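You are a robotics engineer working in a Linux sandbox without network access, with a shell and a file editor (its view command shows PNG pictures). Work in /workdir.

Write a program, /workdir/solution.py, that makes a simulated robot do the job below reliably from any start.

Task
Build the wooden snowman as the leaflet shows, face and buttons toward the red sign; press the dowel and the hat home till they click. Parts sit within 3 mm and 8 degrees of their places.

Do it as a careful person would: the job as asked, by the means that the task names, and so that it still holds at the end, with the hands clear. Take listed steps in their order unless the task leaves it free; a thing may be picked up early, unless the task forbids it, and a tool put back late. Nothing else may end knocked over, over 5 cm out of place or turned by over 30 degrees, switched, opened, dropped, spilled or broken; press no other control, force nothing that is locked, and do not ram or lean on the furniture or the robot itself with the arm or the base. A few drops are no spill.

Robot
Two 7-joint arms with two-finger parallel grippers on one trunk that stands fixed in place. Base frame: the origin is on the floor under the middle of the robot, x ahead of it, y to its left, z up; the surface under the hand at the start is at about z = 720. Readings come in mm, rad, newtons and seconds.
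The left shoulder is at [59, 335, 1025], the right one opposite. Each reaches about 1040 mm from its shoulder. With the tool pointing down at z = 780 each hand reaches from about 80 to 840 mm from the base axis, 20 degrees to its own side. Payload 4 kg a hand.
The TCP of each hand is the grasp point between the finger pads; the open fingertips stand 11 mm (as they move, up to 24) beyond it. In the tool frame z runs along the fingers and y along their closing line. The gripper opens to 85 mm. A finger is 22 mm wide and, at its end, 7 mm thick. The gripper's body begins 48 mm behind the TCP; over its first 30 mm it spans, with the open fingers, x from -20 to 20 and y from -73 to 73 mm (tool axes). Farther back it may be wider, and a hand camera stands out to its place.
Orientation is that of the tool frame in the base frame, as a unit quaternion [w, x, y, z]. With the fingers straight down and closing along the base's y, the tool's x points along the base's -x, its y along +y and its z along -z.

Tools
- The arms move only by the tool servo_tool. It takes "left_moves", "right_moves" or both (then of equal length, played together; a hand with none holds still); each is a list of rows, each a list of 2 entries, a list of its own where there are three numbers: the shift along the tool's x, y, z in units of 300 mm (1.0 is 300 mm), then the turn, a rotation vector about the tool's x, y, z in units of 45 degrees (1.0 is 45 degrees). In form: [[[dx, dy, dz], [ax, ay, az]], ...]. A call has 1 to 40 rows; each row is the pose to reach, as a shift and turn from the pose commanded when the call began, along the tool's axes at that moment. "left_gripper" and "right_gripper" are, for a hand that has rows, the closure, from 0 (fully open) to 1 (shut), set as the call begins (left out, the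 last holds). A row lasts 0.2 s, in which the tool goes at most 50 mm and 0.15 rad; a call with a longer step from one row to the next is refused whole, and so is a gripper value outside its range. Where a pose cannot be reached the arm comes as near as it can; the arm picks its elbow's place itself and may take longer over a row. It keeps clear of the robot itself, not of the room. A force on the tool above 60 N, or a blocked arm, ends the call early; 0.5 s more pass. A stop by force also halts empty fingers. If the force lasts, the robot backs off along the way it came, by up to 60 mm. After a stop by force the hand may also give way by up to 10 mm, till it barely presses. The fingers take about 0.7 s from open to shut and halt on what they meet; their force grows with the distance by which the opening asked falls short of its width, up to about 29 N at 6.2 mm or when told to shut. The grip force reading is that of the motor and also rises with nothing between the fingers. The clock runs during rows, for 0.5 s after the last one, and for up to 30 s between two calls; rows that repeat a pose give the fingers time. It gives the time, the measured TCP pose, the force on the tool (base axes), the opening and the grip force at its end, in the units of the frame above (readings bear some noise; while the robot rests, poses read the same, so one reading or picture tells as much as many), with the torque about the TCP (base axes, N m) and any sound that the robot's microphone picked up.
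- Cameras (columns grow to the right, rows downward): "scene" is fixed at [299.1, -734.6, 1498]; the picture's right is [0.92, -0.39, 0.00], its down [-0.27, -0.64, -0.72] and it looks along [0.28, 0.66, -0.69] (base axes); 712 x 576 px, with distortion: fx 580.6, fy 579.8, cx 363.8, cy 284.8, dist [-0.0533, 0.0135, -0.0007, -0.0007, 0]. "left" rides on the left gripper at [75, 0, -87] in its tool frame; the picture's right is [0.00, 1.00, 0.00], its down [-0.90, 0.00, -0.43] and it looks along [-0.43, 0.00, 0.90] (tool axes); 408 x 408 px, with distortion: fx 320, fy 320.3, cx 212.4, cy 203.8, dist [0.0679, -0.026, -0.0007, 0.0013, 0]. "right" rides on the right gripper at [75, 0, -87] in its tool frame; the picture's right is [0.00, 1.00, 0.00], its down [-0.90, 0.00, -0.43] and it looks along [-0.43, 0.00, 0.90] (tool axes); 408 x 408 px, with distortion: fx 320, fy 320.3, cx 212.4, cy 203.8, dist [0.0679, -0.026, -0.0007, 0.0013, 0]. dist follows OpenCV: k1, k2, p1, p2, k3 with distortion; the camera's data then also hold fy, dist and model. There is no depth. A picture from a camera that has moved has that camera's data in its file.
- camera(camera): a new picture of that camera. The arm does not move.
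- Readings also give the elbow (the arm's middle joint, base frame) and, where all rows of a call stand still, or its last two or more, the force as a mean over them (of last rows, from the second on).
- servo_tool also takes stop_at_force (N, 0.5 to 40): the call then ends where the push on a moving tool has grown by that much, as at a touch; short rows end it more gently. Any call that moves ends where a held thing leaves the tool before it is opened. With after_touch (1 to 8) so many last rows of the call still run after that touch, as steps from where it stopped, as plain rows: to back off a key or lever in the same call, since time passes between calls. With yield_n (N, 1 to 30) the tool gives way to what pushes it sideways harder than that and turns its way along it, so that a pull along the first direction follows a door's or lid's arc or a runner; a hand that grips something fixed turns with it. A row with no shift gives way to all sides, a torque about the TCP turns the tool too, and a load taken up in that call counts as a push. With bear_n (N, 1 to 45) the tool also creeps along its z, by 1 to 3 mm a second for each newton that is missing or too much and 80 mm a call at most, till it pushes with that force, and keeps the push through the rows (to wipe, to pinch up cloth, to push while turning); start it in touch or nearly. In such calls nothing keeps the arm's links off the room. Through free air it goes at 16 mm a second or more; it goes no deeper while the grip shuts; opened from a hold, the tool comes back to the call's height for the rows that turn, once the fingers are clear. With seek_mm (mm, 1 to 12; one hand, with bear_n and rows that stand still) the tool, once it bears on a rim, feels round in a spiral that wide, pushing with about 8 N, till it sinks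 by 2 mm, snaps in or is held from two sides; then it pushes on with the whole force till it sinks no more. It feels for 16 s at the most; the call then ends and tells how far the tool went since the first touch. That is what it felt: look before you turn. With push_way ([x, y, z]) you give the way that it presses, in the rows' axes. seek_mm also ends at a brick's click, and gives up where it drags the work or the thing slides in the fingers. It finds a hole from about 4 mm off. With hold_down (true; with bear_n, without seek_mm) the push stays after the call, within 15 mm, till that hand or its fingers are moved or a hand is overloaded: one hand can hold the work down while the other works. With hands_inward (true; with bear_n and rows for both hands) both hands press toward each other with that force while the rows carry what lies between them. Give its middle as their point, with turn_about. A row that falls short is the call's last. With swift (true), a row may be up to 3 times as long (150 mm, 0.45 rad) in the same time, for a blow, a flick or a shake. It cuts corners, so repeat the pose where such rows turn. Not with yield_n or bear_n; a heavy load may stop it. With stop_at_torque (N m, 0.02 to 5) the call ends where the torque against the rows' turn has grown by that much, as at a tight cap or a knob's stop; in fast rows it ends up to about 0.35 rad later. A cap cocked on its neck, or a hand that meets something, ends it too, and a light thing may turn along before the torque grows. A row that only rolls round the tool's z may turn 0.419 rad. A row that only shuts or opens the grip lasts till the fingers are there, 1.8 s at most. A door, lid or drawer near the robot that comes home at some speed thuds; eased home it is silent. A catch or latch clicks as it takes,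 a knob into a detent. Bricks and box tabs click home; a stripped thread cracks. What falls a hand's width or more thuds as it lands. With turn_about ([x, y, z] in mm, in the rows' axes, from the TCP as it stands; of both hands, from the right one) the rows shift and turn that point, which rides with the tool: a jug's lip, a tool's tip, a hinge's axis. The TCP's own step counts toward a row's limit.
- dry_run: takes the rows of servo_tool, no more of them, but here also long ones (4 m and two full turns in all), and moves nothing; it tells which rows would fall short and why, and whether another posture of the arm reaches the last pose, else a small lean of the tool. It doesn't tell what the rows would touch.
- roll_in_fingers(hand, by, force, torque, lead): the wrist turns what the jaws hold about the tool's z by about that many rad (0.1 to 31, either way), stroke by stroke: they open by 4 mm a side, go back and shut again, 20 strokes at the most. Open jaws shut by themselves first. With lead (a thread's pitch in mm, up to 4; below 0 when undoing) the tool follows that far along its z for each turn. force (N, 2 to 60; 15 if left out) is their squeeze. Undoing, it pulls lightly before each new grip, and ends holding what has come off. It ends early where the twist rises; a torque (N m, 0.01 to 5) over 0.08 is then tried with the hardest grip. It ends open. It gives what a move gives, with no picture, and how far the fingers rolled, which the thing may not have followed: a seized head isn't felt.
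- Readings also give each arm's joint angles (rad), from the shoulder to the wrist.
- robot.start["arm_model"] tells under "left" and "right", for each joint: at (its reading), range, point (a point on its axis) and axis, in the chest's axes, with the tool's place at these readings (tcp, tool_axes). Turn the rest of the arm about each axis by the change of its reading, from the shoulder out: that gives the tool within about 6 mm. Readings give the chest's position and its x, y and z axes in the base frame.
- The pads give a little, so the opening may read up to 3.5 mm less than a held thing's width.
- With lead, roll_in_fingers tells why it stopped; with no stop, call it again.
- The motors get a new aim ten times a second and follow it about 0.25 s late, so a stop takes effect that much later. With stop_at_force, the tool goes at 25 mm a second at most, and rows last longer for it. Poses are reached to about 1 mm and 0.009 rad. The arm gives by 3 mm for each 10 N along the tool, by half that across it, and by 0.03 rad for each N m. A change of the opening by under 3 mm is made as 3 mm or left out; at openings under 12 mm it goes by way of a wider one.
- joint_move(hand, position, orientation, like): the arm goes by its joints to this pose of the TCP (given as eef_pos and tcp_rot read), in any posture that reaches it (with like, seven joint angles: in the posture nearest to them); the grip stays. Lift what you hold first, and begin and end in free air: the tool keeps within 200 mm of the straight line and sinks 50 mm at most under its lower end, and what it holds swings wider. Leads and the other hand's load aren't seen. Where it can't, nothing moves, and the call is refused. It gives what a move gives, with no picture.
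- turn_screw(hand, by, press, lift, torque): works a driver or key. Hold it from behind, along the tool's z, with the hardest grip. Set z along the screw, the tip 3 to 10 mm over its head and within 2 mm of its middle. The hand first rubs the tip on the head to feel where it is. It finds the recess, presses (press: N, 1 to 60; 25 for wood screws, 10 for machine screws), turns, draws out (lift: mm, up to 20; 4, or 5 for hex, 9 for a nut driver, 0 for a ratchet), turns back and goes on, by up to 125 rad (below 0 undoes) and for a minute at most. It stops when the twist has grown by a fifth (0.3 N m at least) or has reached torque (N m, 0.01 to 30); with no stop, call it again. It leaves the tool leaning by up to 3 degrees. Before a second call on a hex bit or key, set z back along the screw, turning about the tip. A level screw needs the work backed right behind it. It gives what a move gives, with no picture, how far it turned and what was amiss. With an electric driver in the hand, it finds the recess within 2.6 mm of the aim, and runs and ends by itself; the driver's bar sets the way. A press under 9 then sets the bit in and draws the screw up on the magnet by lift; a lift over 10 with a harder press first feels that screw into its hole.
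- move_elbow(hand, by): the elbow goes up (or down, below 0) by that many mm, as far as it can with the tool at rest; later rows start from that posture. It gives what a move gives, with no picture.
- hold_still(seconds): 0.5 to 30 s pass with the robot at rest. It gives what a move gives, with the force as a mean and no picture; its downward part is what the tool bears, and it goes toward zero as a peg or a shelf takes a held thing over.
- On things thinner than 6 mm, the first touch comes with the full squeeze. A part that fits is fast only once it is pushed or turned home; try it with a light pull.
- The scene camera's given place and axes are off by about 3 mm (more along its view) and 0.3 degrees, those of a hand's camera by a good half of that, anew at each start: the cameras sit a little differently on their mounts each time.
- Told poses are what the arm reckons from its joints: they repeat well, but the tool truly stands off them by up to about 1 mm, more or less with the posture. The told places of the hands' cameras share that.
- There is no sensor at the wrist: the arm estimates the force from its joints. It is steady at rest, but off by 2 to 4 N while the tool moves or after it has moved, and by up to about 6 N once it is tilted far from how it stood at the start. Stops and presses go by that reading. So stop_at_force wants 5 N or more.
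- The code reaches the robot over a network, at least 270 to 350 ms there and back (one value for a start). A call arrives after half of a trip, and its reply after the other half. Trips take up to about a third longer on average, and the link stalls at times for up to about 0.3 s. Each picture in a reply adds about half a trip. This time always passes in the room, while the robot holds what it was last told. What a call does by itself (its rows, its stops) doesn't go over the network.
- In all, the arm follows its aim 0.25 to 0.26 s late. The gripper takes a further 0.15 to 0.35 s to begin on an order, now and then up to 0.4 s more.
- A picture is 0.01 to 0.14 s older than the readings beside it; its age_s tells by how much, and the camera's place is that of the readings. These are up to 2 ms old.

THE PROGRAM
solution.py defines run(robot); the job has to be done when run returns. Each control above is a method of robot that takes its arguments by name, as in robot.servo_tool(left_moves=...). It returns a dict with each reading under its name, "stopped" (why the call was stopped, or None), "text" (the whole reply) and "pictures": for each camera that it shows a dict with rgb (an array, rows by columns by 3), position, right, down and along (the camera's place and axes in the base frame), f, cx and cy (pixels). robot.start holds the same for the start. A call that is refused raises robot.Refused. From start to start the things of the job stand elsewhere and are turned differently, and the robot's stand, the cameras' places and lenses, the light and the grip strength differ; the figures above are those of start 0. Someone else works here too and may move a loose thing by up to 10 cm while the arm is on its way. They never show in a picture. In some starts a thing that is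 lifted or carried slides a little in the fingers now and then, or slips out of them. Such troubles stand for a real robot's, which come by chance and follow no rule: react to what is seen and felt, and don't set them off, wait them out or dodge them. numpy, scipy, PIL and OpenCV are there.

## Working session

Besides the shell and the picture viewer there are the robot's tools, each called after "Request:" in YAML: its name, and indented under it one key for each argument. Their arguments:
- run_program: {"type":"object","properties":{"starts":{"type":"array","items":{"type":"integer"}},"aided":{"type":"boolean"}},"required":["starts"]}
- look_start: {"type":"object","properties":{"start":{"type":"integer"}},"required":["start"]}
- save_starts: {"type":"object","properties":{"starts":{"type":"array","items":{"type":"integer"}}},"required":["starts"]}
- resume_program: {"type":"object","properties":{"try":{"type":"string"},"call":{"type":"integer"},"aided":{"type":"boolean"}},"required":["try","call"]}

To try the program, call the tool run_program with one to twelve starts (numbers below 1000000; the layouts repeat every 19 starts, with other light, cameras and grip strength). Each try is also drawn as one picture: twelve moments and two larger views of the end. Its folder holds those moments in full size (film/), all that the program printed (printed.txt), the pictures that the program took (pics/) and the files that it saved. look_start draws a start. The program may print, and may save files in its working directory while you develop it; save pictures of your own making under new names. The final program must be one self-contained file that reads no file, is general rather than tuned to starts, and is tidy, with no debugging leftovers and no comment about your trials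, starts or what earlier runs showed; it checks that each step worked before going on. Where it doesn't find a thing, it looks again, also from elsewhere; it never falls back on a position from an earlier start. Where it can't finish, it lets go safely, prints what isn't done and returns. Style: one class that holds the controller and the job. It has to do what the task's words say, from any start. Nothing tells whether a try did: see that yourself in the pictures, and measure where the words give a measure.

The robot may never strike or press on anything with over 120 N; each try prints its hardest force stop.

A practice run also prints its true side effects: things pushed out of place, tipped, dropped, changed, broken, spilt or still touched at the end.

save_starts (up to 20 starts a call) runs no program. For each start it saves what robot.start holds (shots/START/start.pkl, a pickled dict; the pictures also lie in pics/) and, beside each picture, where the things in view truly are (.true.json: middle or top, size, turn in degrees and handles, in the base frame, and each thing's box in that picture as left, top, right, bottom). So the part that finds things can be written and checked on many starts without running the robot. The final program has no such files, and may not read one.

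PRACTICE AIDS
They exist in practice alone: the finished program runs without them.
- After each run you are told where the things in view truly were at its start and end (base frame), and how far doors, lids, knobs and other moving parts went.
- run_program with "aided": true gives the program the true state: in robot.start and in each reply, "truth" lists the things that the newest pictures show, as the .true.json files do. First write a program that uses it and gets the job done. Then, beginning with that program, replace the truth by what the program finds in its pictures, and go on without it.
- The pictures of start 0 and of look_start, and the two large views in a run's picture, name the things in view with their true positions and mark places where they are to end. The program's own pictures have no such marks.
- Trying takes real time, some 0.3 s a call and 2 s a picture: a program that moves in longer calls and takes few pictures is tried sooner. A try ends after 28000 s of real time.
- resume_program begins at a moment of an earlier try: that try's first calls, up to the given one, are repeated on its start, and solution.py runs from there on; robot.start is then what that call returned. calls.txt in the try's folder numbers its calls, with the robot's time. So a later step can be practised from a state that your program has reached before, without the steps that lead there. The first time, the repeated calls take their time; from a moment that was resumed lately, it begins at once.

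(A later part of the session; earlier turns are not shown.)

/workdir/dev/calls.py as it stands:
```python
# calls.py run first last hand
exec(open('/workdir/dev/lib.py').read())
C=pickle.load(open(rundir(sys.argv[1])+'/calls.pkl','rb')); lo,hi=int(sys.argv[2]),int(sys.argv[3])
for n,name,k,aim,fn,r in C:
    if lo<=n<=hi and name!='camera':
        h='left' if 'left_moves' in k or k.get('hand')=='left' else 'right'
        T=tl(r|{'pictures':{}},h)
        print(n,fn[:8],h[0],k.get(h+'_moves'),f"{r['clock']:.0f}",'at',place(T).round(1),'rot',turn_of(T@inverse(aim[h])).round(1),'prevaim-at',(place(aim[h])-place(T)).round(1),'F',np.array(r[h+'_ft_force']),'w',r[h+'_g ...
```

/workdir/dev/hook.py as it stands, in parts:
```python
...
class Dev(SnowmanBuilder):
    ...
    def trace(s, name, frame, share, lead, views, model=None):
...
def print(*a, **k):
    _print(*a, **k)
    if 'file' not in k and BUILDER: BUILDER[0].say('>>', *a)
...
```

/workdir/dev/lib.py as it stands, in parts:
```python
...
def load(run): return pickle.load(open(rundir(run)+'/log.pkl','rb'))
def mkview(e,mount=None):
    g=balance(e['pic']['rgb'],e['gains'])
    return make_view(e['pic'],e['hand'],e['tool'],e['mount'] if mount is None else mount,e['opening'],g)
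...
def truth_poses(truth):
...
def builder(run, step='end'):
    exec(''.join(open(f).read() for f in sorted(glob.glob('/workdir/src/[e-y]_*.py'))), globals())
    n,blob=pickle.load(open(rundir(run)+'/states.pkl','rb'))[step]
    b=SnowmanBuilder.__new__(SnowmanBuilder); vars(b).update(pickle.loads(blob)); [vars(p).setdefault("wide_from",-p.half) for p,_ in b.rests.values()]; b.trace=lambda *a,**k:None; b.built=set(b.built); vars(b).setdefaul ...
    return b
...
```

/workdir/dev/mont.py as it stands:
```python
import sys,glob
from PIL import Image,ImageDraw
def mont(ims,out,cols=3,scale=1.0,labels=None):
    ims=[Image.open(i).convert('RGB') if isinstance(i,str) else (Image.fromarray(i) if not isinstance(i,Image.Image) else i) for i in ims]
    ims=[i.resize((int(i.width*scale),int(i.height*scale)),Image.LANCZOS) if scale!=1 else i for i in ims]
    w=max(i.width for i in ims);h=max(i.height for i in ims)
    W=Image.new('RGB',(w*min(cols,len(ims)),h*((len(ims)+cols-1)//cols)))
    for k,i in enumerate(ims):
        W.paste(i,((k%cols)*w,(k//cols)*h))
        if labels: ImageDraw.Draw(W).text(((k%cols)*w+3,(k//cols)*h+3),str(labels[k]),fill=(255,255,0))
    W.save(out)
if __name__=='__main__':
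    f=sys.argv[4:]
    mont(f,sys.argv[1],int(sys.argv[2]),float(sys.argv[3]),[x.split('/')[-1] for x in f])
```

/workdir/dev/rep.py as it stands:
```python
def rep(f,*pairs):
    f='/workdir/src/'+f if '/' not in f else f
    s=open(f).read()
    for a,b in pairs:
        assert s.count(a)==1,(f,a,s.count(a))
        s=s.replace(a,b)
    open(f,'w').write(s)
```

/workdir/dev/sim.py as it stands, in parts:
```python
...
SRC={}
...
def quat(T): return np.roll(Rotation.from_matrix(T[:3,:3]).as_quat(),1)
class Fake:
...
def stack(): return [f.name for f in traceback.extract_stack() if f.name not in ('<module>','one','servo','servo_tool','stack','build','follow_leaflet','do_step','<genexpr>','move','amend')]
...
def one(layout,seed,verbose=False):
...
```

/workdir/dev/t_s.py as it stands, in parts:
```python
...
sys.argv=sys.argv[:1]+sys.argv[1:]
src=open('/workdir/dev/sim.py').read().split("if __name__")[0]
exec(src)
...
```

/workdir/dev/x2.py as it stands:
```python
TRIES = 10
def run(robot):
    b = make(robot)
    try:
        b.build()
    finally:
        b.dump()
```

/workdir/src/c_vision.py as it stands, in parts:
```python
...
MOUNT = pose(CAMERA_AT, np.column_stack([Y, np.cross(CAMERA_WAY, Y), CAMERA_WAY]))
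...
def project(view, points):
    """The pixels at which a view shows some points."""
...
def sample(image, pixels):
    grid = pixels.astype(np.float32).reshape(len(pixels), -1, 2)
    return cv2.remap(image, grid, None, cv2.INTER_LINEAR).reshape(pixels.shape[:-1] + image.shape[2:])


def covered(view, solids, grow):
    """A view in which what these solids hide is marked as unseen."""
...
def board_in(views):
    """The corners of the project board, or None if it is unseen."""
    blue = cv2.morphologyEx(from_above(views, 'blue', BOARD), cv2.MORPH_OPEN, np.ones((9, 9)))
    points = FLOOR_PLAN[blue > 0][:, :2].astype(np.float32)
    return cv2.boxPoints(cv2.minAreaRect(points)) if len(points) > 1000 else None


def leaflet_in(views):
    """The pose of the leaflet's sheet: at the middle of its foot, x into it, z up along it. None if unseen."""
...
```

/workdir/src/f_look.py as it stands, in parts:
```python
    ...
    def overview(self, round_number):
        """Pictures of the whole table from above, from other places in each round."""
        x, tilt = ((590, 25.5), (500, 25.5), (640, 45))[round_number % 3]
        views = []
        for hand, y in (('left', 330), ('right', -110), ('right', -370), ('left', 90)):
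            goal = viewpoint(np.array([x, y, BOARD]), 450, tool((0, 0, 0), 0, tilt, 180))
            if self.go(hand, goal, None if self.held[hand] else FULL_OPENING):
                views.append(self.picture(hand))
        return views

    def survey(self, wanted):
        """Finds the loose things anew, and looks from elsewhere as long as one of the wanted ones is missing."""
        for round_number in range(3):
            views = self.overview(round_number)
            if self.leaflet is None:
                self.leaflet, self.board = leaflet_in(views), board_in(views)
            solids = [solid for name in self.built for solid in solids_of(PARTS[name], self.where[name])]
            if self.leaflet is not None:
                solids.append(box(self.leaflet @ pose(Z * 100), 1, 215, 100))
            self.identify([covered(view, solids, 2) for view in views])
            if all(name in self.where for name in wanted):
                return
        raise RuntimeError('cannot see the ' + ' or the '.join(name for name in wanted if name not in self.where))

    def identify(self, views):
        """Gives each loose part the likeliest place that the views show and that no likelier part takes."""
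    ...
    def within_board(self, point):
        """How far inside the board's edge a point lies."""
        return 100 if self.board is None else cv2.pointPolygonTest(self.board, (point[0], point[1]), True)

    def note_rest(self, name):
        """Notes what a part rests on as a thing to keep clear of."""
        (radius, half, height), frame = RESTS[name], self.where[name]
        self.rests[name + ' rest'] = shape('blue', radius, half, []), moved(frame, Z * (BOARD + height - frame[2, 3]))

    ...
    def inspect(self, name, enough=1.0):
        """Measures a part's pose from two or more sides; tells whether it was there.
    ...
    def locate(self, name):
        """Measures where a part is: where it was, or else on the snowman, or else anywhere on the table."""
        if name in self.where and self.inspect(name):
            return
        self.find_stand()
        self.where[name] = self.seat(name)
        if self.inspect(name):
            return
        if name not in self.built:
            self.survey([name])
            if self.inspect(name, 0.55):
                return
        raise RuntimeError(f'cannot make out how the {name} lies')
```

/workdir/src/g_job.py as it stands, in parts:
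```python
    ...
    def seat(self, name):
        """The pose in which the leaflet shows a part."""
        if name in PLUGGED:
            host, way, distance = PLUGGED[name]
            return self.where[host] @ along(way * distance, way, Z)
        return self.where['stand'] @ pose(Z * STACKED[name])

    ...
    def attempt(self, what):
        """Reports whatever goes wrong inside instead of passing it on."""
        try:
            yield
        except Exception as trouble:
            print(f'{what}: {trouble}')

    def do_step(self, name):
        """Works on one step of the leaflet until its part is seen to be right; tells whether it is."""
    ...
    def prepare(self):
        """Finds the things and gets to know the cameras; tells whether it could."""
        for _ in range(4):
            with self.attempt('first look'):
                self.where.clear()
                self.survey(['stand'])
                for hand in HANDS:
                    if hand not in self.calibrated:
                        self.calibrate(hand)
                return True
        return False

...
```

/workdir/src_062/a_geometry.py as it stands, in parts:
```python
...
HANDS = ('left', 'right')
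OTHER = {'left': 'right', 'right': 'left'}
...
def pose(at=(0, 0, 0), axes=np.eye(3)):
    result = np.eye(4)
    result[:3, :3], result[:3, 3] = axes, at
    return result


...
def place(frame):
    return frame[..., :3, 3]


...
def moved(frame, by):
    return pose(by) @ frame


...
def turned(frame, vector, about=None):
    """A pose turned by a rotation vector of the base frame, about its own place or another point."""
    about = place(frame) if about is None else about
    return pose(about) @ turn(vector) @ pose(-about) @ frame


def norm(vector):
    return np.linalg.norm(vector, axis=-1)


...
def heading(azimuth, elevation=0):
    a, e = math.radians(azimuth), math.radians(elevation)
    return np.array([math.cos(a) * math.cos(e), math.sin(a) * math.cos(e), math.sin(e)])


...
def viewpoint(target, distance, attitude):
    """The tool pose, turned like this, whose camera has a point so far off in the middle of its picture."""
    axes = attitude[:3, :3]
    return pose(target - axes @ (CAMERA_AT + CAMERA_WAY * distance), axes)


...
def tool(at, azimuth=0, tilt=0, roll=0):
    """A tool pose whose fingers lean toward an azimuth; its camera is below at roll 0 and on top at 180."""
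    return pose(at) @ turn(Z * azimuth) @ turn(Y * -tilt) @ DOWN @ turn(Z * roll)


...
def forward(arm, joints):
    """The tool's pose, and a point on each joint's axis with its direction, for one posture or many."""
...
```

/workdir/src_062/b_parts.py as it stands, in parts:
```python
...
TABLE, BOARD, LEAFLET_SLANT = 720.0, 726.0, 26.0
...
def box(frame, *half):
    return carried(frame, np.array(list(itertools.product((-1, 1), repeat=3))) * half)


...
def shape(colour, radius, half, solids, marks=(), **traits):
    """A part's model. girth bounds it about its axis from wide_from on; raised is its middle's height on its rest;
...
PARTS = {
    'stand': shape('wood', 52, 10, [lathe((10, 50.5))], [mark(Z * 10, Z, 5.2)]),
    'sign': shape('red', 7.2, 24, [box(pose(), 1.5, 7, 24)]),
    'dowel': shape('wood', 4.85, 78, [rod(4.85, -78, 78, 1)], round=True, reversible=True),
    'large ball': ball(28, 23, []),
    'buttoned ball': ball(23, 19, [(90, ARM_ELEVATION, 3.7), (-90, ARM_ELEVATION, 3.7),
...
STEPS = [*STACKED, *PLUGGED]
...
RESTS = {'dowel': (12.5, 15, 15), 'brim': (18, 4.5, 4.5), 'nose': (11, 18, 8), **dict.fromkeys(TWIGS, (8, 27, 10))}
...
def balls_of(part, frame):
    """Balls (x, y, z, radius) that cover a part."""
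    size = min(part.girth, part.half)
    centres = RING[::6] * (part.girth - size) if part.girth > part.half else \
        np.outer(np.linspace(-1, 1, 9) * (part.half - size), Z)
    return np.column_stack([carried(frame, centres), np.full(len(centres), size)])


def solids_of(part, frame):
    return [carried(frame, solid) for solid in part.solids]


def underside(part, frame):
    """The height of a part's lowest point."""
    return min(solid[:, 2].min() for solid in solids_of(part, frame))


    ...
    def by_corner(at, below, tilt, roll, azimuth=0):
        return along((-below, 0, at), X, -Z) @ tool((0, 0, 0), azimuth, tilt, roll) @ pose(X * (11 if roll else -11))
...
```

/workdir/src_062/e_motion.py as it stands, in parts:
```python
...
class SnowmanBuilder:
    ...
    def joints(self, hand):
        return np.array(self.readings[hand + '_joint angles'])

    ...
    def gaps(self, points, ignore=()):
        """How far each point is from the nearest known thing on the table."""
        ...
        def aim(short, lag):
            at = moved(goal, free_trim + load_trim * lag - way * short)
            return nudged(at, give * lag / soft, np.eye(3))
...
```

```bash
cd /workdir && cat > /tmp/t2.py <<'E'
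exec(open('/workdir/dev/lib.py').read())
import os
for d in sorted(glob.glob('/workdir/runs/0[4-9]*_start*')):
    if not os.path.exists(d+'/calls.pkl') or int(d.split('/')[-1][:3])<44: continue
    tr=open(d+'/trace.txt').read().split('\n')
    S=[(int(l[1:].split()[0]),l.split('>> ')[1].split(':')[0]) for l in tr if 'slipped' in l]
    if not S: continue
    C=pickle.load(open(d+'/calls.pkl','rb'))
    for n,name in S:
        rows=[c for c in C if n-9<=c[0]<=n and c[1]!='camera']
        h='left' if 'left_moves' in rows[-1][2] else 'right'
        if rows[-1][5][h+'_gripper_width']>3: h=OTHER[h]
        print(d.split('/')[-1],name,h,' '.join(f"{c[4][:5]}@{c[5]['clock']:.0f}:{c[5][h+'_gripper_width']}/{c[5][h+'_finger_force']:.0f}" for c in rows[-6:]))
E
python /tmp/t2.py; python dev/calls.py 63:245 390 425 | cut -c1-170 | awk '{print $1,$2,$3,$4,$5,$(NF-1),$NF}' | tr '\n' ';'
```

```text
046_start45 head left push@512:54.3/0 push@514:54.3/0 grip@515:37.6/56 carry@517:37.6/56 <gene@520:26.2/1 <gene@525:0.0/48
046_start45 nose left push@895:24.3/0 push@896:24.3/0 grip@898:10.6/61 carry@899:10.6/61 <gene@905:10.6/61 <gene@906:0.0/45
046_start49 dowel right take@88:22.4/0 take@91:22.4/0 push@92:22.4/0 push@93:22.4/0 grip@95:10.0/57 carry@97:0.0/41
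047_start52 crown right take@646:46.0/0 push@647:46.0/0 push@648:46.0/0 grip@650:28.8/43 carry@652:28.8/43 <gene@654:0.0/35
047_start53 right twig right take@1093:14.4/0 take@1095:14.4/0 push@1096:14.4/0 push@1098:14.4/0 grip@1100:6.8/65 carry@1101:0.0/47
047_start66 large ball left take@212:72.4/0 take@214:72.4/0 push@216:72.4/0 push@217:72.4/0 grip@219:55.1/63 carry@222:0.0/52
047_start66 buttoned ball right take@437:62.4/0 push@438:62.4/0 push@439:62.4/0 grip@442:45.1/64 carry@443:45.1/64 <gene@445:0.0/11
047_start72 large ball right push@228:72.4/0 push@229:72.4/0 grip@231:55.6/51 carry@233:55.6/50 <gene@237:30.0/1 <gene@238:0.0/41
047_start72 large ball left take@310:85.2/0 push@312:85.2/0 push@313:85.2/0 grip@316:85.2/0 carry@317:85.2/0 <gene@320:85.2/0
052_start206 dowel right take@84:22.0/0 push@86:22.0/0 push@87:22.0/0 grip@89:9.9/47 carry@91:9.9/47 <gene@95:0.0/37
055_start217 nose right push@688:24.8/0 grip@690:10.8/44 carry@691:10.8/44 <gene@693:10.8/44 push@695:9.7/0 push@696:0.0/36
055_start217 left twig left take@959:14.8/0 push@960:14.8/0 push@962:14.8/0 grip@963:6.8/44 carry@965:6.8/43 <gene@968:0.0/36
055_start223 buttoned ball right take@294:62.4/0 take@296:62.4/0 push@298:62.4/0 push@299:62.4/0 grip@301:45.1/64 carry@303:2.3/2
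060_start217 nose right push@687:24.8/0 grip@689:10.4/44 carry@691:10.4/44 <gene@693:10.4/44 push@694:10.4/44 push@696:0.0/35
060_start217 nose left take@1469:24.5/0 take@1471:24.5/0 push@1472:24.5/0 push@1474:24.5/0 grip@1475:10.8/44 carry@1477:0.0/32
061_start224 nose right take@846:25.2/0 push@848:25.2/0 push@849:25.2/0 grip@851:10.4/59 carry@852:10.4/59 <gene@857:0.0/47
061_start224 right twig right take@1194:14.4/0 push@1195:14.4/0 push@1196:14.4/0 grip@1198:6.8/59 carry@1199:6.8/59 <gene@1203:0.0/48
061_start225 head right take@477:54.3/0 push@478:54.3/0 push@480:54.3/0 grip@482:37.2/40 carry@484:25.5/0 carry@485:0.0/32
061_start229 large ball left take@207:72.4/0 push@208:72.4/0 push@209:72.4/0 grip@211:54.7/37 carry@213:54.7/38 <gene@215:0.0/20
061_start232 nose right grip@833:10.5/35 carry@834:10.5/35 <gene@841:10.5/35 <gene@846:10.5/35 <gene@849:10.5/35 plug@851:0.0/28
063_start245 right twig right take@1049:14.4/0 push@1050:14.4/0 push@1051:14.4/0 grip@1053:6.8/46 carry@1055:6.8/46 <gene@1058:0.0/38
391 take r 5 775 25.2 0.1;392 push r 2 776 25.2 0.1;393 push r 2 777 25.2 0.2;394 grip r 2 779 10.4 47.4;395 carry r 4 781 10.4 46.5;396 <genexpr r 27 788 10.4 46.6;397 <genexpr r 21 792 10.4 46.3;398 <genexpr r 8 795 10.4 47.0;400 plug r 8 798 10.4 46.4;401 <genexpr l 18 803 85.3 0.0;403 ready_fi l 4 805 85.3 0.0;404 ready_fi l 2 807 0.0 36.9;405 <genexpr l 24 813 0.0 37.3;406 push l 2 815 0.0 36.9;407 push l 2 816 0.0 36.9;408 push l 2 817 0.0 37.5;409 push l 2 818 0.0 37.6;410 push l 2 820 0.0 36.8;411 push l 2 821 0.0 37.3;412 push l 2 822 0.0 36.7;413 push l 2 823 0.0 37.5;414 push l 2 824 0.0 37.0;415 plug r 3 826 10.4 46.6;416 push r 2 827 10.4 47.1;417 push r 2 828 10.4 46.8;418 push r 2 830 10.4 46.4;419 push r 2 831 10.4 47.0;420 push r 2 832 10.4 46.7;421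 push r 2 833 10.4 46.9;422 push r 2 835 10.4 46.9;423 push r 2 836 10.4 46.4;424 push r 2 837 10.4 46.7;425 draw_bac r 2 839 24.5 0.2;
```

```bash
cd /workdir; grep -n "flat = " src_04*/b_parts.py src_05*/b_parts.py; grep -h "PLAN nose" runs/0{46,47,55,61}_*/trace.txt | awk '{print $10,$11,$12,"|",$17,$18,$19}' | awk '{print $3}' | sort | uniq -c; cat dev/x12.py dev/_p.py dev/x6.py dev/state.py
```

```text
src_046/b_parts.py:176:        flat = [] if on_rest else [(by_corner(19.5, 4.5, tilt, 0), 1.5, 5 - tilt) for tilt in (0, 5)]
src_047/b_parts.py:177:        flat = [] if on_rest else [(by_corner(19.5, 4.5, tilt, 0), 1.5, 5 - tilt) for tilt in (0, 5)]
src_051/b_parts.py:177:        flat = [] if on_rest else [(by_corner(19.5, 4.5, tilt, 0), 1.5, 5 - tilt) for tilt in (0, 5)]
src_055/b_parts.py:177:        flat = [] if on_rest else [(by_corner(19.5, 4.5, tilt, 0), 1.5, 5 - tilt) for tilt in (0, 5)]
     46 45
     49 5
TRIES = 45
def run(robot):
    b = make(robot, STATE)
    rng = np.random.default_rng(SEED); drops = [0]
    class Enough(BaseException): pass
    def drop(hand):
        if drops[0] == DROPS: raise Enough()
        drops[0] += 1
        load = b.held[hand]; c = place(b.where['stand']); now = b.tool(hand) @ load.grip
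        choices = []
        for k in range(300):
            a = bearing(b.seat(NAME)[:3, 2]) + rng.uniform(-60, 60)
            F = pose(c + heading(a) * rng.uniform(34, 58) + Z * rng.uniform(19, 26)) @ turn(Z * rng.uniform(0, 360)) @ pose(axes=now[:3, :3])
            choices.append((F @ inverse(load.grip), k * 30))
        if not b.go_to_best(hand, choices, margin=1): raise Enough()
        b.say('##### DROP', drops[0], (place(b.tool(hand) @ load.grip) - c).round())
        b.let_go(hand)
        raise RuntimeError('dropped on purpose')
    Dev.plug = staticmethod(drop)
    drag = b.sweep
    def traced(name):
        b.say('  DRAG', (place(b.where[name]) - place(b.where['stand'])).round(), f'dir {bearing(b.where[name][:3, 2]):.0f} slope {math.degrees(math.asin(b.where[name][2, 2])):.0f}')
        drag(name)
    Dev.sweep = staticmethod(traced)
    try:
        b.do_step(NAME)
    except Enough:
        pass
    finally:
        b.dump()
NAME='nose'; SEED=2; DROPS=8
TRIES = 6
def run(robot):
    b = make(robot, STATE)
    try:
        print(list(itertools.dropwhile(b.do_step, [n for n in STEPS if n not in b.built])) or b.review((*FACING, 'crown', *PLUGGED)))
    finally:
        b.dump()
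# state.py run step -> writes dev/_state.py, prints call number
exec(open('/workdir/dev/lib.py').read())
import base64
n,blob=pickle.load(open(rundir(sys.argv[1])+'/states.pkl','rb'))[sys.argv[2]]
open('/workdir/dev/_state.py','w').write(f"STATE = {base64.b64encode(blob)!r}\n"); print(rundir(sys.argv[1]),'call',n)
```

```bash
cd /workdir/runs/062_start239/pics && python /workdir/dev/mont.py /workdir/v/a.png 4 0.9 005_left.png 015_left.png 126_left.png 129_right.png 131_right.png 133_left.png 137_right.png 139_right.png 141_left.png 144_right.png 147_right.png 150_right.png
```

```text
(no output)
```

View /workdir/v/a.png

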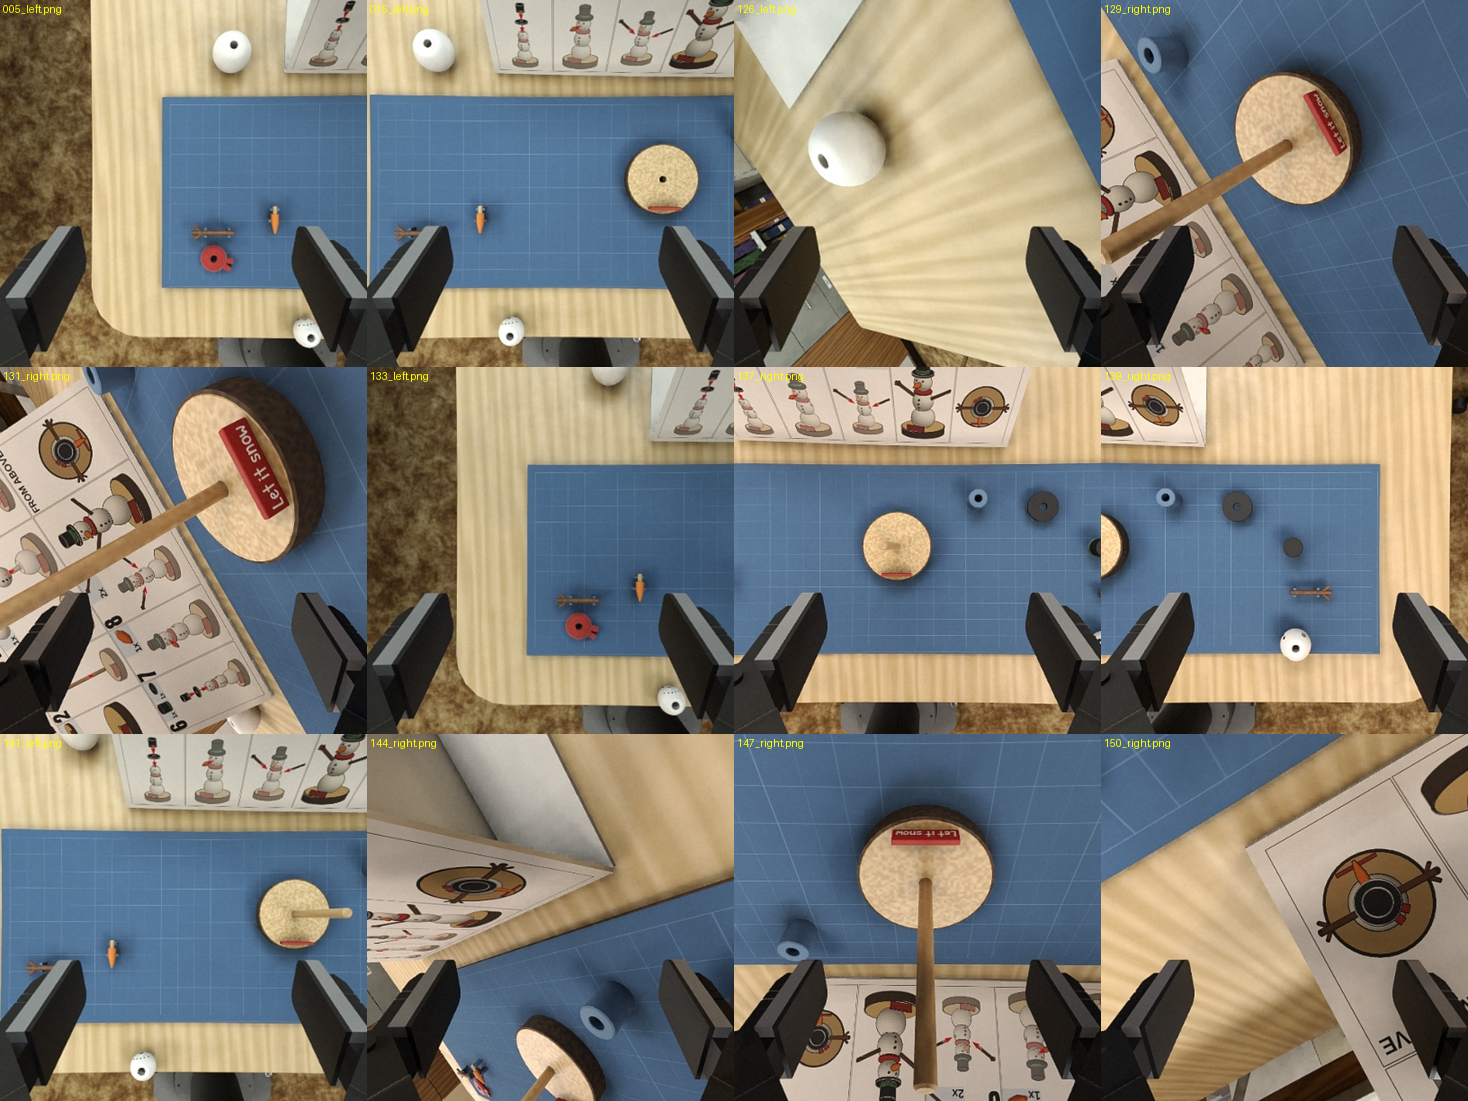

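```bash
cd /workdir && cat dev/t_none.py; echo ------; cat dev/t_drop2.py; echo -----; sed -n 1,200p dev/sim.py
```

```text
exec(open('/workdir/dev/t_drop.py').read().split("def job(a)")[0])
R=pickle.load(open('/workdir/v/drop.pkl','rb'))
for (run,name,kind,seed),r,F,t in R:
    if r!='none': continue
    b=builder(run); b.tried=[]; b.built=set(STEPS[:STEPS.index(name)]); b.held={h:None for h in HANDS}; b.where['sign']=b.where['stand']@SIGN_AT
    for n in STEPS:
        if n in b.built: b.where[n]=b.seat(n)
        else: b.where.pop(n,None)
    b.where[name]=F; d=place(F)-place(b.where['stand']); S=b.strokes(name); balls=gripper_balls(0); n=0
    for st in S:
        start,way=place(st),st[:3,0]
        path=np.linspace(0,SWEEP+10,10)[:,None,None]*way
        n+=sum((b.gaps(carried(at,balls[:,:3])+path,(name,))>balls[:,3]+1).all() and (b.gaps(carried(at,balls[:,:3]))>balls[:,3]).all() for at,tilt in touches(start))
    print(run,name,kind,f'r {norm(d[:2]):.0f} az {bearing(d):.0f} z {d[2]:.0f} dir-az {wrapped(bearing(F[:3,2])-bearing(d)):.0f} slope {math.degrees(math.asin(F[2,2])):.0f} strokes {len(S)} choices {n}')
------
src=open('/workdir/dev/t_drop.py').read()
src=src.replace("""    try: p=b.plan(name); r='seat' if b.is_mounted(name,p.target) else 'stop'
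    except RuntimeError: r='none'
""","""    p=b.plan(name)
    if p.cost<np.inf: r='seat' if b.is_mounted(name,p.target) else 'stop'
    else:
        fake(b,False); b.push=lambda *a,**k:0
        try: b.sweep(name); r='drag'
        except RuntimeError: r='none'
""").replace("('seat','stop','none')","('seat','stop','drag','none')")
exec(src)
-----
# sim.py seeds layouts : kinematic run of the whole job with perfect sight
exec(open('/workdir/dev/lib.py').read())
import traceback, collections
SRC={}
for r in (39,41,42,46):
    for d in glob.glob(f'/workdir/runs/0{r}_*'): SRC[int(d.split('start')[1])%19]=d
builder('42:26')
def quat(T): return np.roll(Rotation.from_matrix(T[:3,:3]).as_quat(),1)
class Fake:
    class Refused(Exception): pass
    def __init__(s,b,rng): s.b=b; s.rng=rng; s.rows=0; s.swings=0; s.shorts=0; s.low=(99,None); s.minroom=9
    def servo_tool(s,**k):
        b=s.b; out={'stopped':None,'text':''}
        for h in HANDS:
            if h+'_moves' not in k: continue
            arm=b.arms[h]; j=b.joints(h); base=b.tool(h); J=[]
            for sh,tu in k[h+'_moves']:
                goal=base@pose(np.array(sh)*300,turn(np.array(tu)*45)[:3,:3])
                j=j+s.rng.normal(0,0.004,7)
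                for _ in range(6):
                    ch,miss=joint_step(arm,j,goal); j=np.clip(j+ch,arm.limits[:,0],arm.limits[:,1])
                    if miss<1e-4: break
                J.append(j); s.rows+=1
                if miss>1e-2:
                    out['text']='short'; s.shorts+=1; b.say('SHORT',h,j.round(2),stack()); goal=forward(arm,j)[0]; break
            s.minroom=min(s.minroom,joint_room(arm,np.array(J)).min())
            if h+'_gripper' in k: out[h+'_gripper_width']=max(FULL_OPENING*(1-k[h+'_gripper']),b.block[h])
            out.update({h+'_eef_pos':place(goal),h+'_tcp_rot':quat(goal),h+'_joint angles':j})
            if 'go' in stack():
                c=b.clearance(h,np.array(J),out.get(h+'_gripper_width')).min()
                if c<s.low[0]: s.low=(round(c,1),stack())
                if c<3:
                    pts,rad=arm_balls(arm,np.array(J),b.hand_balls(h,out.get(h+'_gripper_width')))
                    things={**{n:(PARTS[n],f) for n,f in b.where.items()},**b.rests}
                    g={n:round(float((distance_from(p,f,pts)-rad).min()),1) for n,(p,f) in things.items()}
                    i=b.clearance(h,np.array(J),out.get(h+'_gripper_width')).argmin()
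                    k_=(pts[i,:,2]-rad).argmin(); b.say('lowest ball',k_,len(rad),pts[i,k_].round(),rad[k_],'held',b.held[h] and b.held[h].name,'gaps',(b.gaps(pts[i])-rad).min().round(1),(b.gaps(pts[i])-rad).argmin(),'tool',place(forward(arm,J[i])[0]).round())
                    b.say('LOW',round(c,1),h,f'row {i}/{len(J)}','noarm',round(b.clearance(h,np.array(J),out.get(h+'_gripper_width'),('other arm',)).min(),1),{n:v for n,v in g.items() if v<3},stack())
        return out
    def joint_move(s,hand,position,orientation,like):
        s.swings+=1
        return {'stopped':None,'text':'',hand+'_eef_pos':np.array(position),hand+'_tcp_rot':np.array(orientation),hand+'_joint angles':np.array(like)}
def stack(): return [f.name for f in traceback.extract_stack() if f.name not in ('<module>','one','servo','servo_tool','stack','build','follow_leaflet','do_step','<genexpr>','move','amend')]
def recognised(part,guesses,*a):
    L=sys._getframe(1).f_locals
    return L['frame'],1.0
def fit(part,frame,*a,**k): return frame,1.0
def likeliest_turn(part,frame,*a): return frame,9
def covered(view,*a): return view
def banded(frame,views): return frame
def forked(frame,*a): return frame
def agreement(*a): return 1.0
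class Sim(SnowmanBuilder):
    def say(s,*a): s.lines.append(' '.join(map(str,a)))
    def picture(s,hand): s.pics+=1; return Record(hand=hand,tool=s.tool(hand),camera=s.tool(hand)@MOUNT)
    def trace_push(s,*a): pass
    def trace_plan(s,name,p): s.plans.append(name[:4]); s.verbose and print('PLAN',name,p.hand,round(p.cost),place(p.target).round())
    def stand_in(s,view): return s.where['stand']
    def see_load(s,hand,view): return 1.0
    def see_host(s,*a): return True
    def prepare(s): return True
    def watch(s,hand):
        try: 
            load=s.held[hand]; keep=load.grip,s.where[HOSTS[load.name]]
            super().watch(hand); load.grip,s.where[HOSTS[load.name]]=keep
        except LookupError: s.say('no watch',s.held[hand].name); raise
    def grip(s,name,hand,frame):
        s.block[hand]=s.jaws(name)[0]-1; super().grip(name,hand,frame)
    def let_go(s,hand):
        s.block[hand]=0; name=s.held[hand].name; super().let_go(hand)
        if s.is_mounted(name,s.where[name]):
            off=inverse(s.seat(name))@s.where[name]
            s.where[name]=s.where[name]@pose(-Z*off[2,3]*np.sign(off[2,2]))
            if name in FACING and name not in s.built and s.rng.random()<s.twist: s.where[name]=s.where[name]@turn(Z*s.rng.uniform(-25,25))
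            if name in PLUGGED and s.rng.random()<s.twist:
                a=s.rng.uniform(-12,12); c=place(s.where['stand'])
                for n in s.where:
                    if n in (('head','nose') if name=='nose' else ('buttoned ball','scarf','head','nose',*TWIGS)) and s.is_mounted(n,s.where[n]) or n==name: s.turned[n]=turned(s.where[n],Z*a,c)
                s.where.update(s.turned); s.turned={}
    def pinch(s): super().pinch(); s.home.add('nose')
    def press_twigs(s): super().press_twigs(); s.home.update(TWIGS)
    def press(s,name): super().press(name); s.home.add(name)
    @contextlib.contextmanager
    def attempt(s,what):
        try: yield
        except Exception as e: s.say('>>',what,repr(e),[f.name for f in traceback.extract_tb(e.__traceback__)][2:])
    def review(s,names):
        r=super().review(names)
        if r: s.say('review wrong',r)
        return r
def one(layout,seed,verbose=False):
    global TRIES; TRIES=6
    b=builder(SRC[layout],'dowel'); b.__class__=Sim; TRIES=6
    rng=np.random.default_rng(seed*100+layout); b.rng=rng; b.robot=Fake(b,rng); b.lines=[]; b.pics=0; b.plans=[]; b.block=dict(left=0,right=0); b.handled=[]; b.prodded=set(); b.turned={}; b.verbose=verbose
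    b.twist=0.3*(seed>0); b.rests={}; [b.note_rest(n) for n in RESTS if n in b.where]
    for h in HANDS:
        T=forward(b.arms[h],b.joints(h))[0]; b.readings[h+'_eef_pos']=place(T); b.readings[h+'_tcp_rot']=quat(T); b.aim[h]=T
    moves=[]
    for name in ['stand',*STEPS] if seed else []:
        if rng.random()<(0.3 if name not in RESTS else 0.15):
            for _ in range(50):
                sh=heading(rng.uniform(0,360))*rng.uniform(20,100); T=moved(b.where[name],sh); p=PARTS[name]
                if name in RESTS:
                    model,ways=restings(name)[1]; w=ways[rng.integers(len(ways))]; T=pose((*place(T)[:2],w[2,3]),w[:3,:3]); T=righted(name,T)
                else: T=turned(T,Z*rng.uniform(-1,1)*(10 if name=='stand' else 180))
                B=balls_of(p,T)
                if (b.gaps(B[:,:3],(name,'sign'))-B[:,3]).min()>(40 if name=='stand' else 12) and cv2.pointPolygonTest(b.board,tuple(place(T)[:2]),True)>p.radius:
                    if name=='stand': b.set_stand(T)
                    else: b.where[name]=T
                    moves.append(name); break
    t=time.time(); stand=place(b.where['stand'])[:2].round()
    undone=b.follow_leaflet()
    for h in HANDS:
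        if not b.park(h): b.say('not parked',h) if norm(place(b.aim[h])[:2]-stand)<250 else 0
    r=b.robot
    print(f'L{layout} seed {seed} stand {stand} {"UNDONE "+str(undone) if undone else "ok"} rows {r.rows} swings {r.swings} pics {b.pics} plans {len(b.plans)} room {r.minroom:.2f} low {r.low[0]} {time.time()-t:.0f}s moved {moves}',flush=True)
    for l,n in collections.Counter(b.lines).items(): print('     ',n,l[:230],flush=True)
    return b
if __name__=='__main__':
    for seed in eval(sys.argv[1]):
        for layout in eval(sys.argv[2]): one(layout,seed,len(sys.argv)>3)
```

```bash
cd /workdir && cat > dev/t_moves.py <<'E'
exec(open('/workdir/dev/lib.py').read())
import os
for d in sorted(glob.glob('/workdir/runs/0[3-9]*_start*')):
    if not os.path.exists(d+'/log.pkl') or int(d.split('/')[-1][:3])<39: continue
    L=load(d); first={}; touched=set(); told=set()
    if L and L[0]['built']: continue
    for e in L:
        for h,l in e['held'].items():
            if l: touched.add(l['name'])
        if e['tag']=='take' and e['fits']: nxt=e['fits'][0][0]
        else: nxt=None
        for n,T in truth_poses(e['truth'] or []).items():
            if n=='sign': continue
            first.setdefault(n,T)
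            dd=place(T)-place(first[n])
            if n not in touched and n not in told and norm(dd)>15 and 'twig' not in n:
                told.add(n); print(d.split('/')[-1],e['n'],n,place(first[n]).round(),'by',dd.round(),f'{norm(dd):.0f}', 'next step', [s for s in STEPS if s not in e['built']][0])
        if nxt: touched.add(nxt)
E
python dev/t_moves.py | cut -c1-120
```

```text
041_start36 209 head [543. 133. 742.] by [-57.  13.   0.] 58 next step head
042_start35 240 head [496.  18. 742.] by [-14. -86.   0.] 87 next step head
042_start37 363 crown [ 677. -496.  739.] by [ 61. -17.   0.] 63 next step crown
046_start45 140 buttoned ball [ 496. -204.  745.] by [ -6. -74.   0.] 74 next step buttoned ball
046_start47 97 large ball [ 695. -111.  749.] by [-13.  28.   0.] 31 next step large ball
047_start53 222 head [365. 238. 736.] by [ 23. -20.   0.] 30 next step head
047_start68 381 crown [ 593. -370.  739.] by [-28. -73.   0.] 78 next step crown
055_start223 287 head [637.  40. 742.] by [82. 32.  0.] 88 next step head
061_start228 57 stand [595. -65. 736.] by [12.  0. 12.] 17 next step dowel
061_start232 95 large ball [672.  28. 749.] by [-15.  50.   0.] 52 next step large ball
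061_start238 250 head [522. 115. 742.] by [51. 15.  0.] 53 next step head
061_start242 224 head [637.  40. 742.] by [-30.  47.   0.] 56 next step head
063_start245 138 buttoned ball [ 462. -367.  745.] by [82. 56.  0.] 99 next step buttoned ball
```

```bash
cd /workdir && cat > dev/t_moved.py <<'E'
# t_moved.py N names : moved parts, can they be looked at and taken
exec(open('/workdir/dev/sim.py').read().split("def one(")[0])
from multiprocessing import Pool
def job(a):
    layout,name,seed=a
    b=builder(SRC[layout],'dowel'); b.__class__=Sim
    rng=np.random.default_rng([seed,layout,len(name)]); b.rng=rng; b.robot=Fake(b,rng); b.lines=[]; b.pics=0; b.plans=[]; b.block=dict(left=0,right=0); b.handled=[]; b.prodded=set(); b.turned={}; b.verbose=False; b.twist=0
    b.rests={}; [b.note_rest(n) for n in RESTS if n in b.where]
    for h in HANDS:
        T=forward(b.arms[h],b.joints(h))[0]; b.readings[h+'_eef_pos']=place(T); b.readings[h+'_tcp_rot']=quat(T); b.aim[h]=T
    for n in STEPS[:STEPS.index(name)]: b.where[n]=b.seat(n); b.built.add(n)
    b.home={'dowel'}; p=PARTS[name]; T0=b.where[name]
    for _ in range(200):
        T=moved(T0,heading(rng.uniform(0,360))*rng.uniform(60,100)); T=turned(T,Z*rng.uniform(-30,30))
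        inside=b.within_board(place(T))
        if abs(inside)<8 or T[0,3]<b.board[:,0].min()-45: continue
        T=moved(T,Z*((BOARD if inside>0 else TABLE)-underside(p,T)))
        B=balls_of(p,T); lf=b.leaflet; b.leaflet=moved(lf,0*X)
        gap=(b.gaps(B[:,:3],(name,))-B[:,3]).min()
        if gap>4: break
    else: return a,None
    b.where[name]=T
    global TRIES; TRIES=6
    t=time.time(); ok=b.do_step(name)
    return a,(ok,place(T).round(),round(gap),len(b.plans),[l[:130] for l in b.lines if l.startswith('>>')][:2],round(time.time()-t))
if __name__=='__main__':
    N=int(sys.argv[1]); names=sys.argv[2].split(','); layouts=eval(sys.argv[3]) if len(sys.argv)>3 else range(19)
    jobs=[(l,n,s) for s in range(N) for n in names for l in layouts]; good=0; total=0
    with Pool(2) as P:
        for a,r in P.imap_unordered(job,jobs):
            if r is None: continue
            total+=1; good+=r[0]
            if not r[0] or r[4]: print(a,r,flush=True)
    print(good,total)
E
export OMP_NUM_THREADS=1; time timeout 560 python dev/t_moved.py 3 "large ball,head"
```

```text
(3, 'large ball', 2) (True, array([ 758., -256.,  749.]), 7, 2, [">> large ball RuntimeError('there is no free way to the large ball') ['amend', 'carry', 'take']"], 5)
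114 114
real	3m20.398s
user	6m33.341s
sys	0m2.142s
```

```bash
cd /workdir && python - <<'E'
exec(open('/workdir/dev/rep.py').read())
rep('f_look.py',('''    def survey(self, wanted):
        """Finds the loose things anew, and looks from elsewhere as long as one of the wanted ones is missing."""
        for round_number in range(3):
            views = self.overview(round_number)
            if self.leaflet is None:
                self.leaflet, self.board = leaflet_in(views), board_in(views)
            solids = [solid for name in self.built for solid in solids_of(PARTS[name], self.where[name])]
            if self.leaflet is not None:
                solids.append(box(self.leaflet @ pose(Z * 100), 1, 215, 100))
            self.identify([covered(view, solids, 2) for view in views])
            if all(name in self.where for name in wanted):
                return
        raise RuntimeError('cannot see the ' + ' or the '.join(name for name in wanted if name not in self.where))
''','''    def survey(self, round_number, refuted=()):
        """Finds the loose things anew, passing over the snowman, the leaflet and some further solids."""
        views = self.overview(round_number)
        if self.leaflet is None:
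            self.leaflet, self.board = leaflet_in(views), board_in(views)
        solids = [solid for name in self.built for solid in solids_of(PARTS[name], self.where[name])]
        if self.leaflet is not None:
            solids.append(box(self.leaflet @ pose(Z * 100), 1, 215, 100))
        self.identify([covered(view, [*solids, *refuted], 2) for view in views])
'''),('''        if name not in self.built:
            self.survey([name])
            if self.inspect(name, 0.55):
                return
        raise RuntimeError(f'cannot make out how the {name} lies')
''','''        refuted = []
        for round_number in range(0 if name in self.built else 4):
            self.survey(round_number, refuted)
            if name in self.where:
                with contextlib.suppress(LookupError):
                    if self.inspect(name, 0.55):
                        return
                refuted += solids_of(PARTS[name], self.where.pop(name))
        raise RuntimeError(f'cannot find the {name}')
'''))
rep('g_job.py',('''        for _ in range(4):
            with self.attempt('first look'):
                self.where.clear()
                self.survey(['stand'])
''','''        for round_number in range(5):
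            with self.attempt('first look'):
                self.where.clear()
                self.survey(round_number)
                if 'stand' not in self.where:
                    raise RuntimeError('cannot find the stand')
'''))
rep('b_parts.py',("flat = [] if on_rest else [(by_corner(19.5, 4.5, tilt, 0), 1.5, 5 - tilt) for tilt in (0, 5)]","flat = [] if on_rest else [(by_corner(19.5, 5.5, tilt, 0), 2.5, 6 * tilt) for tilt in (0, 3)]"))
E
cat > /tmp/t3.py <<'E'
exec(open('/workdir/dev/lib.py').read())
b=builder('63:245','nose')
# coverage of the three rounds
v0=mkview(load('63:245')[0])
xs=np.arange(330,1020,30); ys=np.arange(-660,661,30); G=np.stack(np.broadcast_arrays(xs[:,None],ys[None,:],745.),-1)
cov=np.zeros(G.shape[:2],int)
for r,(x,tilt) in enumerate(((590, 25.5), (500, 25.5), (640, 45))):
    seen=np.zeros(G.shape[:2],bool)
    for y in (330,-110,-370,90):
        T=viewpoint(np.array([x,y,BOARD]),450,tool((0,0,0),0,tilt,180)); v=Record(**vars(v0)); v.camera=T@MOUNT
        fr=cv2.erode(v.free,np.ones((25,25)))
        seen|=sample(fr,project(v,G))>0.5
    cov+=seen*(1<<r)
for x,row in zip(xs[::-1],cov[::-1]): print(x,''.join(str(c) if c else '.' for c in row[::-1]))
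print(b.board,place(b.leaflet))
E
python /tmp/t3.py
```

```text
990 .............................................
960 .4444444444444444444444444444444444444444444.
930 .4444444444444444444444444444444444444444444.
900 .4444444444444444444444444444444444444444444.
870 .4444444444444444444444444444444444444444444.
840 .4444444444444444444444444444444444444444444.
810 ..455555555555555555555555555555555555555554.
780 ..455555555555555555555555555555555555555554.
750 ..45555555555555555555555555555555555555555..
720 ..47777777777777777777777777777777777777777..
690 ..47777777777777777777777777777777777777777..
660 ...7777777777777777777777777777777777777777..
630 ...7777777777777777777777777777777777777777..
600 ...7777777777777777777777777777777777777777..
570 ...7333777777777777777777777773777777773333..
540 ...7222377777773777777777777773777777772223..
510 ...3222377777773777777777777772777777772222..
480 ...2222377777773777777777777772777777772222..
450 ...2...77777777777777777777777277777777...2..
420 ...2...77777777777777777777777577777777......
390 .......333333333333333333333331333333331.....
360 ......1333333333333333333333331333333331.....
330 .......22222222222222222222222222222222......
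[[ 429.  374.]
 [ 429. -502.]
 [ 720. -502.]
 [ 720.  374.]] [764.4 -68.5 720. ]
```

```bash
cd /workdir && sed -i 's/x, tilt = ((590, 25.5), (500, 25.5), (640, 45))/x, tilt = ((590, 25.5), (640, 45), (500, 25.5))/' src/f_look.py && export OMP_NUM_THREADS=1 && timeout 500 python dev/sim.py "[0]" "[0,3,5,8,11,14,17]" 2>&1 | cut -c1-200; dev/build.sh dev/x2.py
```

```text
L0 seed 0 stand [595. -66.] ok rows 2773 swings 11 pics 109 plans 11 room 0.11 low 5.5 43s moved []
L3 seed 0 stand [ 645. -115.] ok rows 2816 swings 13 pics 114 plans 12 room 0.15 low 5.5 71s moved []
L5 seed 0 stand [595. -65.] ok rows 2852 swings 8 pics 109 plans 11 room 0.11 low 5.2 41s moved []
L8 seed 0 stand [594. -65.] ok rows 2829 swings 10 pics 114 plans 12 room 0.12 low 5.3 47s moved []
L11 seed 0 stand [595. -65.] ok rows 2712 swings 8 pics 111 plans 11 room 0.19 low -3.5 39s moved []
      1 lowest ball 44 51 [769. 245. 783.] 23.0 held large ball gaps -3.5 23 tool [762. 254. 787.]
      1 LOW -3.5 left row 0/17 noarm -3.5 {'dowel': 2.7} ['carry', 'insert', 'sight', 'hover', 'go_to_best', 'go']
L14 seed 0 stand [645. -65.] ok rows 3052 swings 12 pics 113 plans 12 room 0.14 low 7.0 40s moved []
L17 seed 0 stand [595. -65.] ok rows 2889 swings 14 pics 109 plans 11 room 0.15 low 5.4 39s moved []
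2118 solution.py
```

Request:
run_program:
  starts: [239,232]
  aided: true

```text
start 239: the program ran to its end; ended at 1518 s after 623 calls; force stops 0; side effects: none; picture: runs/064_start239/film.png
truly, at the start (base frame, mm): large ball middle [782.0, 270.0, 743.0], turned 124.0 degrees; buttoned ball middle [448.0, -374.0, 745.0], turned 144.0 degrees; felt scarf middle [472.0, 290.0, 730.0], turned 123.0 degrees; snowman head middle [368.0, 158.0, 736.0], turned -81.0 degrees; hat brim middle [655.0, -285.0, 737.0], turned -90.0 degrees; carrot nose middle [535.0, 205.0, 742.0], turned 180.0 degrees; twig arm middle [515.0, 297.0, 742.0], turned 90.0 degrees; twig arm middle [525.0, -397.0, 742.0], turned -90.0 degrees; long dowel middle [665.0, -185.0, 804.0], turned 180.0 degrees; hat crown middle [593.0, -370.0, 739.0], turned -24.0 degrees; log stand middle [595.0, -65.0, 743.0], turned -90.0 degrees; snowman project board middle [575.0, -65.0, 738.0], turned -90.0 degrees; snowman leaflet middle [850.0, -26.0, 853.0], turned -91.0 degrees
truly, at the end (base frame, mm): large ball middle [844.0, 233.0, 743.0], turned 123.0 degrees; buttoned ball middle [448.0, -374.0, 745.0], turned 144.0 degrees; felt scarf middle [472.0, 290.0, 730.0], turned 123.0 degrees; snowman head middle [368.0, 158.0, 736.0], turned -81.0 degrees; hat brim middle [655.0, -285.0, 737.0], turned -90.0 degrees; carrot nose middle [535.0, 205.0, 742.0], turned 180.0 degrees; twig arm middle [515.0, 297.0, 742.0], turned 90.0 degrees; twig arm middle [525.0, -397.0, 742.0], turned -90.0 degrees; long dowel middle [594.0, -66.0, 810.0], turned 0.0 degrees; hat crown middle [593.0, -370.0, 739.0], turned -24.0 degrees
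large ball: cannot find the large ball
large ball: cannot find the large ball
large ball: cannot find the large ball
large ball: cannot find the large ball
large ball: cannot find the large ball
large ball: cannot find the large ball
large ball: cannot find the large ball
large ball: cannot find the large ball
large ball: cannot find the large ball
large ball: cannot find the large ball
Not done: large ball, buttoned ball, scarf, head, brim, crown, nose, left twig, right twig

start 232: the program ran to its end; ended at 1585 s after 748 calls; force stops 0; side effects: none; picture: runs/064_start232/film.png
truly, at the start (base frame, mm): large ball middle [672.0, 28.0, 749.0], turned -103.0 degrees; buttoned ball middle [510.0, -269.0, 745.0], turned -10.0 degrees; felt scarf middle [516.0, 296.0, 730.0], turned -15.0 degrees; snowman head middle [509.0, 119.0, 742.0], turned 33.0 degrees; hat brim middle [705.0, -335.0, 737.0], turned -90.0 degrees; carrot nose middle [585.0, 155.0, 742.0], turned 180.0 degrees; twig arm middle [565.0, 247.0, 742.0], turned 90.0 degrees; twig arm middle [575.0, -447.0, 742.0], turned -90.0 degrees; long dowel middle [715.0, -235.0, 804.0], turned 180.0 degrees; log stand middle [645.0, -115.0, 743.0], turned -90.0 degrees; snowman project board middle [625.0, -115.0, 738.0], turned -90.0 degrees
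truly, at the end (base frame, mm): large ball middle [644.0, -114.0, 769.0], turned -42.0 degrees; buttoned ball middle [644.0, -114.0, 811.0], turned -92.0 degrees; felt scarf middle [648.0, -111.0, 834.0], turned 160.0 degrees; snowman head middle [644.0, -114.0, 854.0], turned -90.0 degrees; hat brim middle [644.0, -114.0, 872.0], turned 4.0 degrees; carrot nose middle [616.0, -114.0, 854.0], turned -180.0 degrees; twig arm middle [645.0, -77.0, 828.0], turned 88.0 degrees; twig arm middle [643.0, -151.0, 828.0], turned -92.0 degrees; hat crown middle [643.0, -114.0, 888.0], turned -139.0 degrees
scarf: cannot see how the scarf sits in the fingers
left twig: the left twig slipped out of the fingers
The snowman is built.
```

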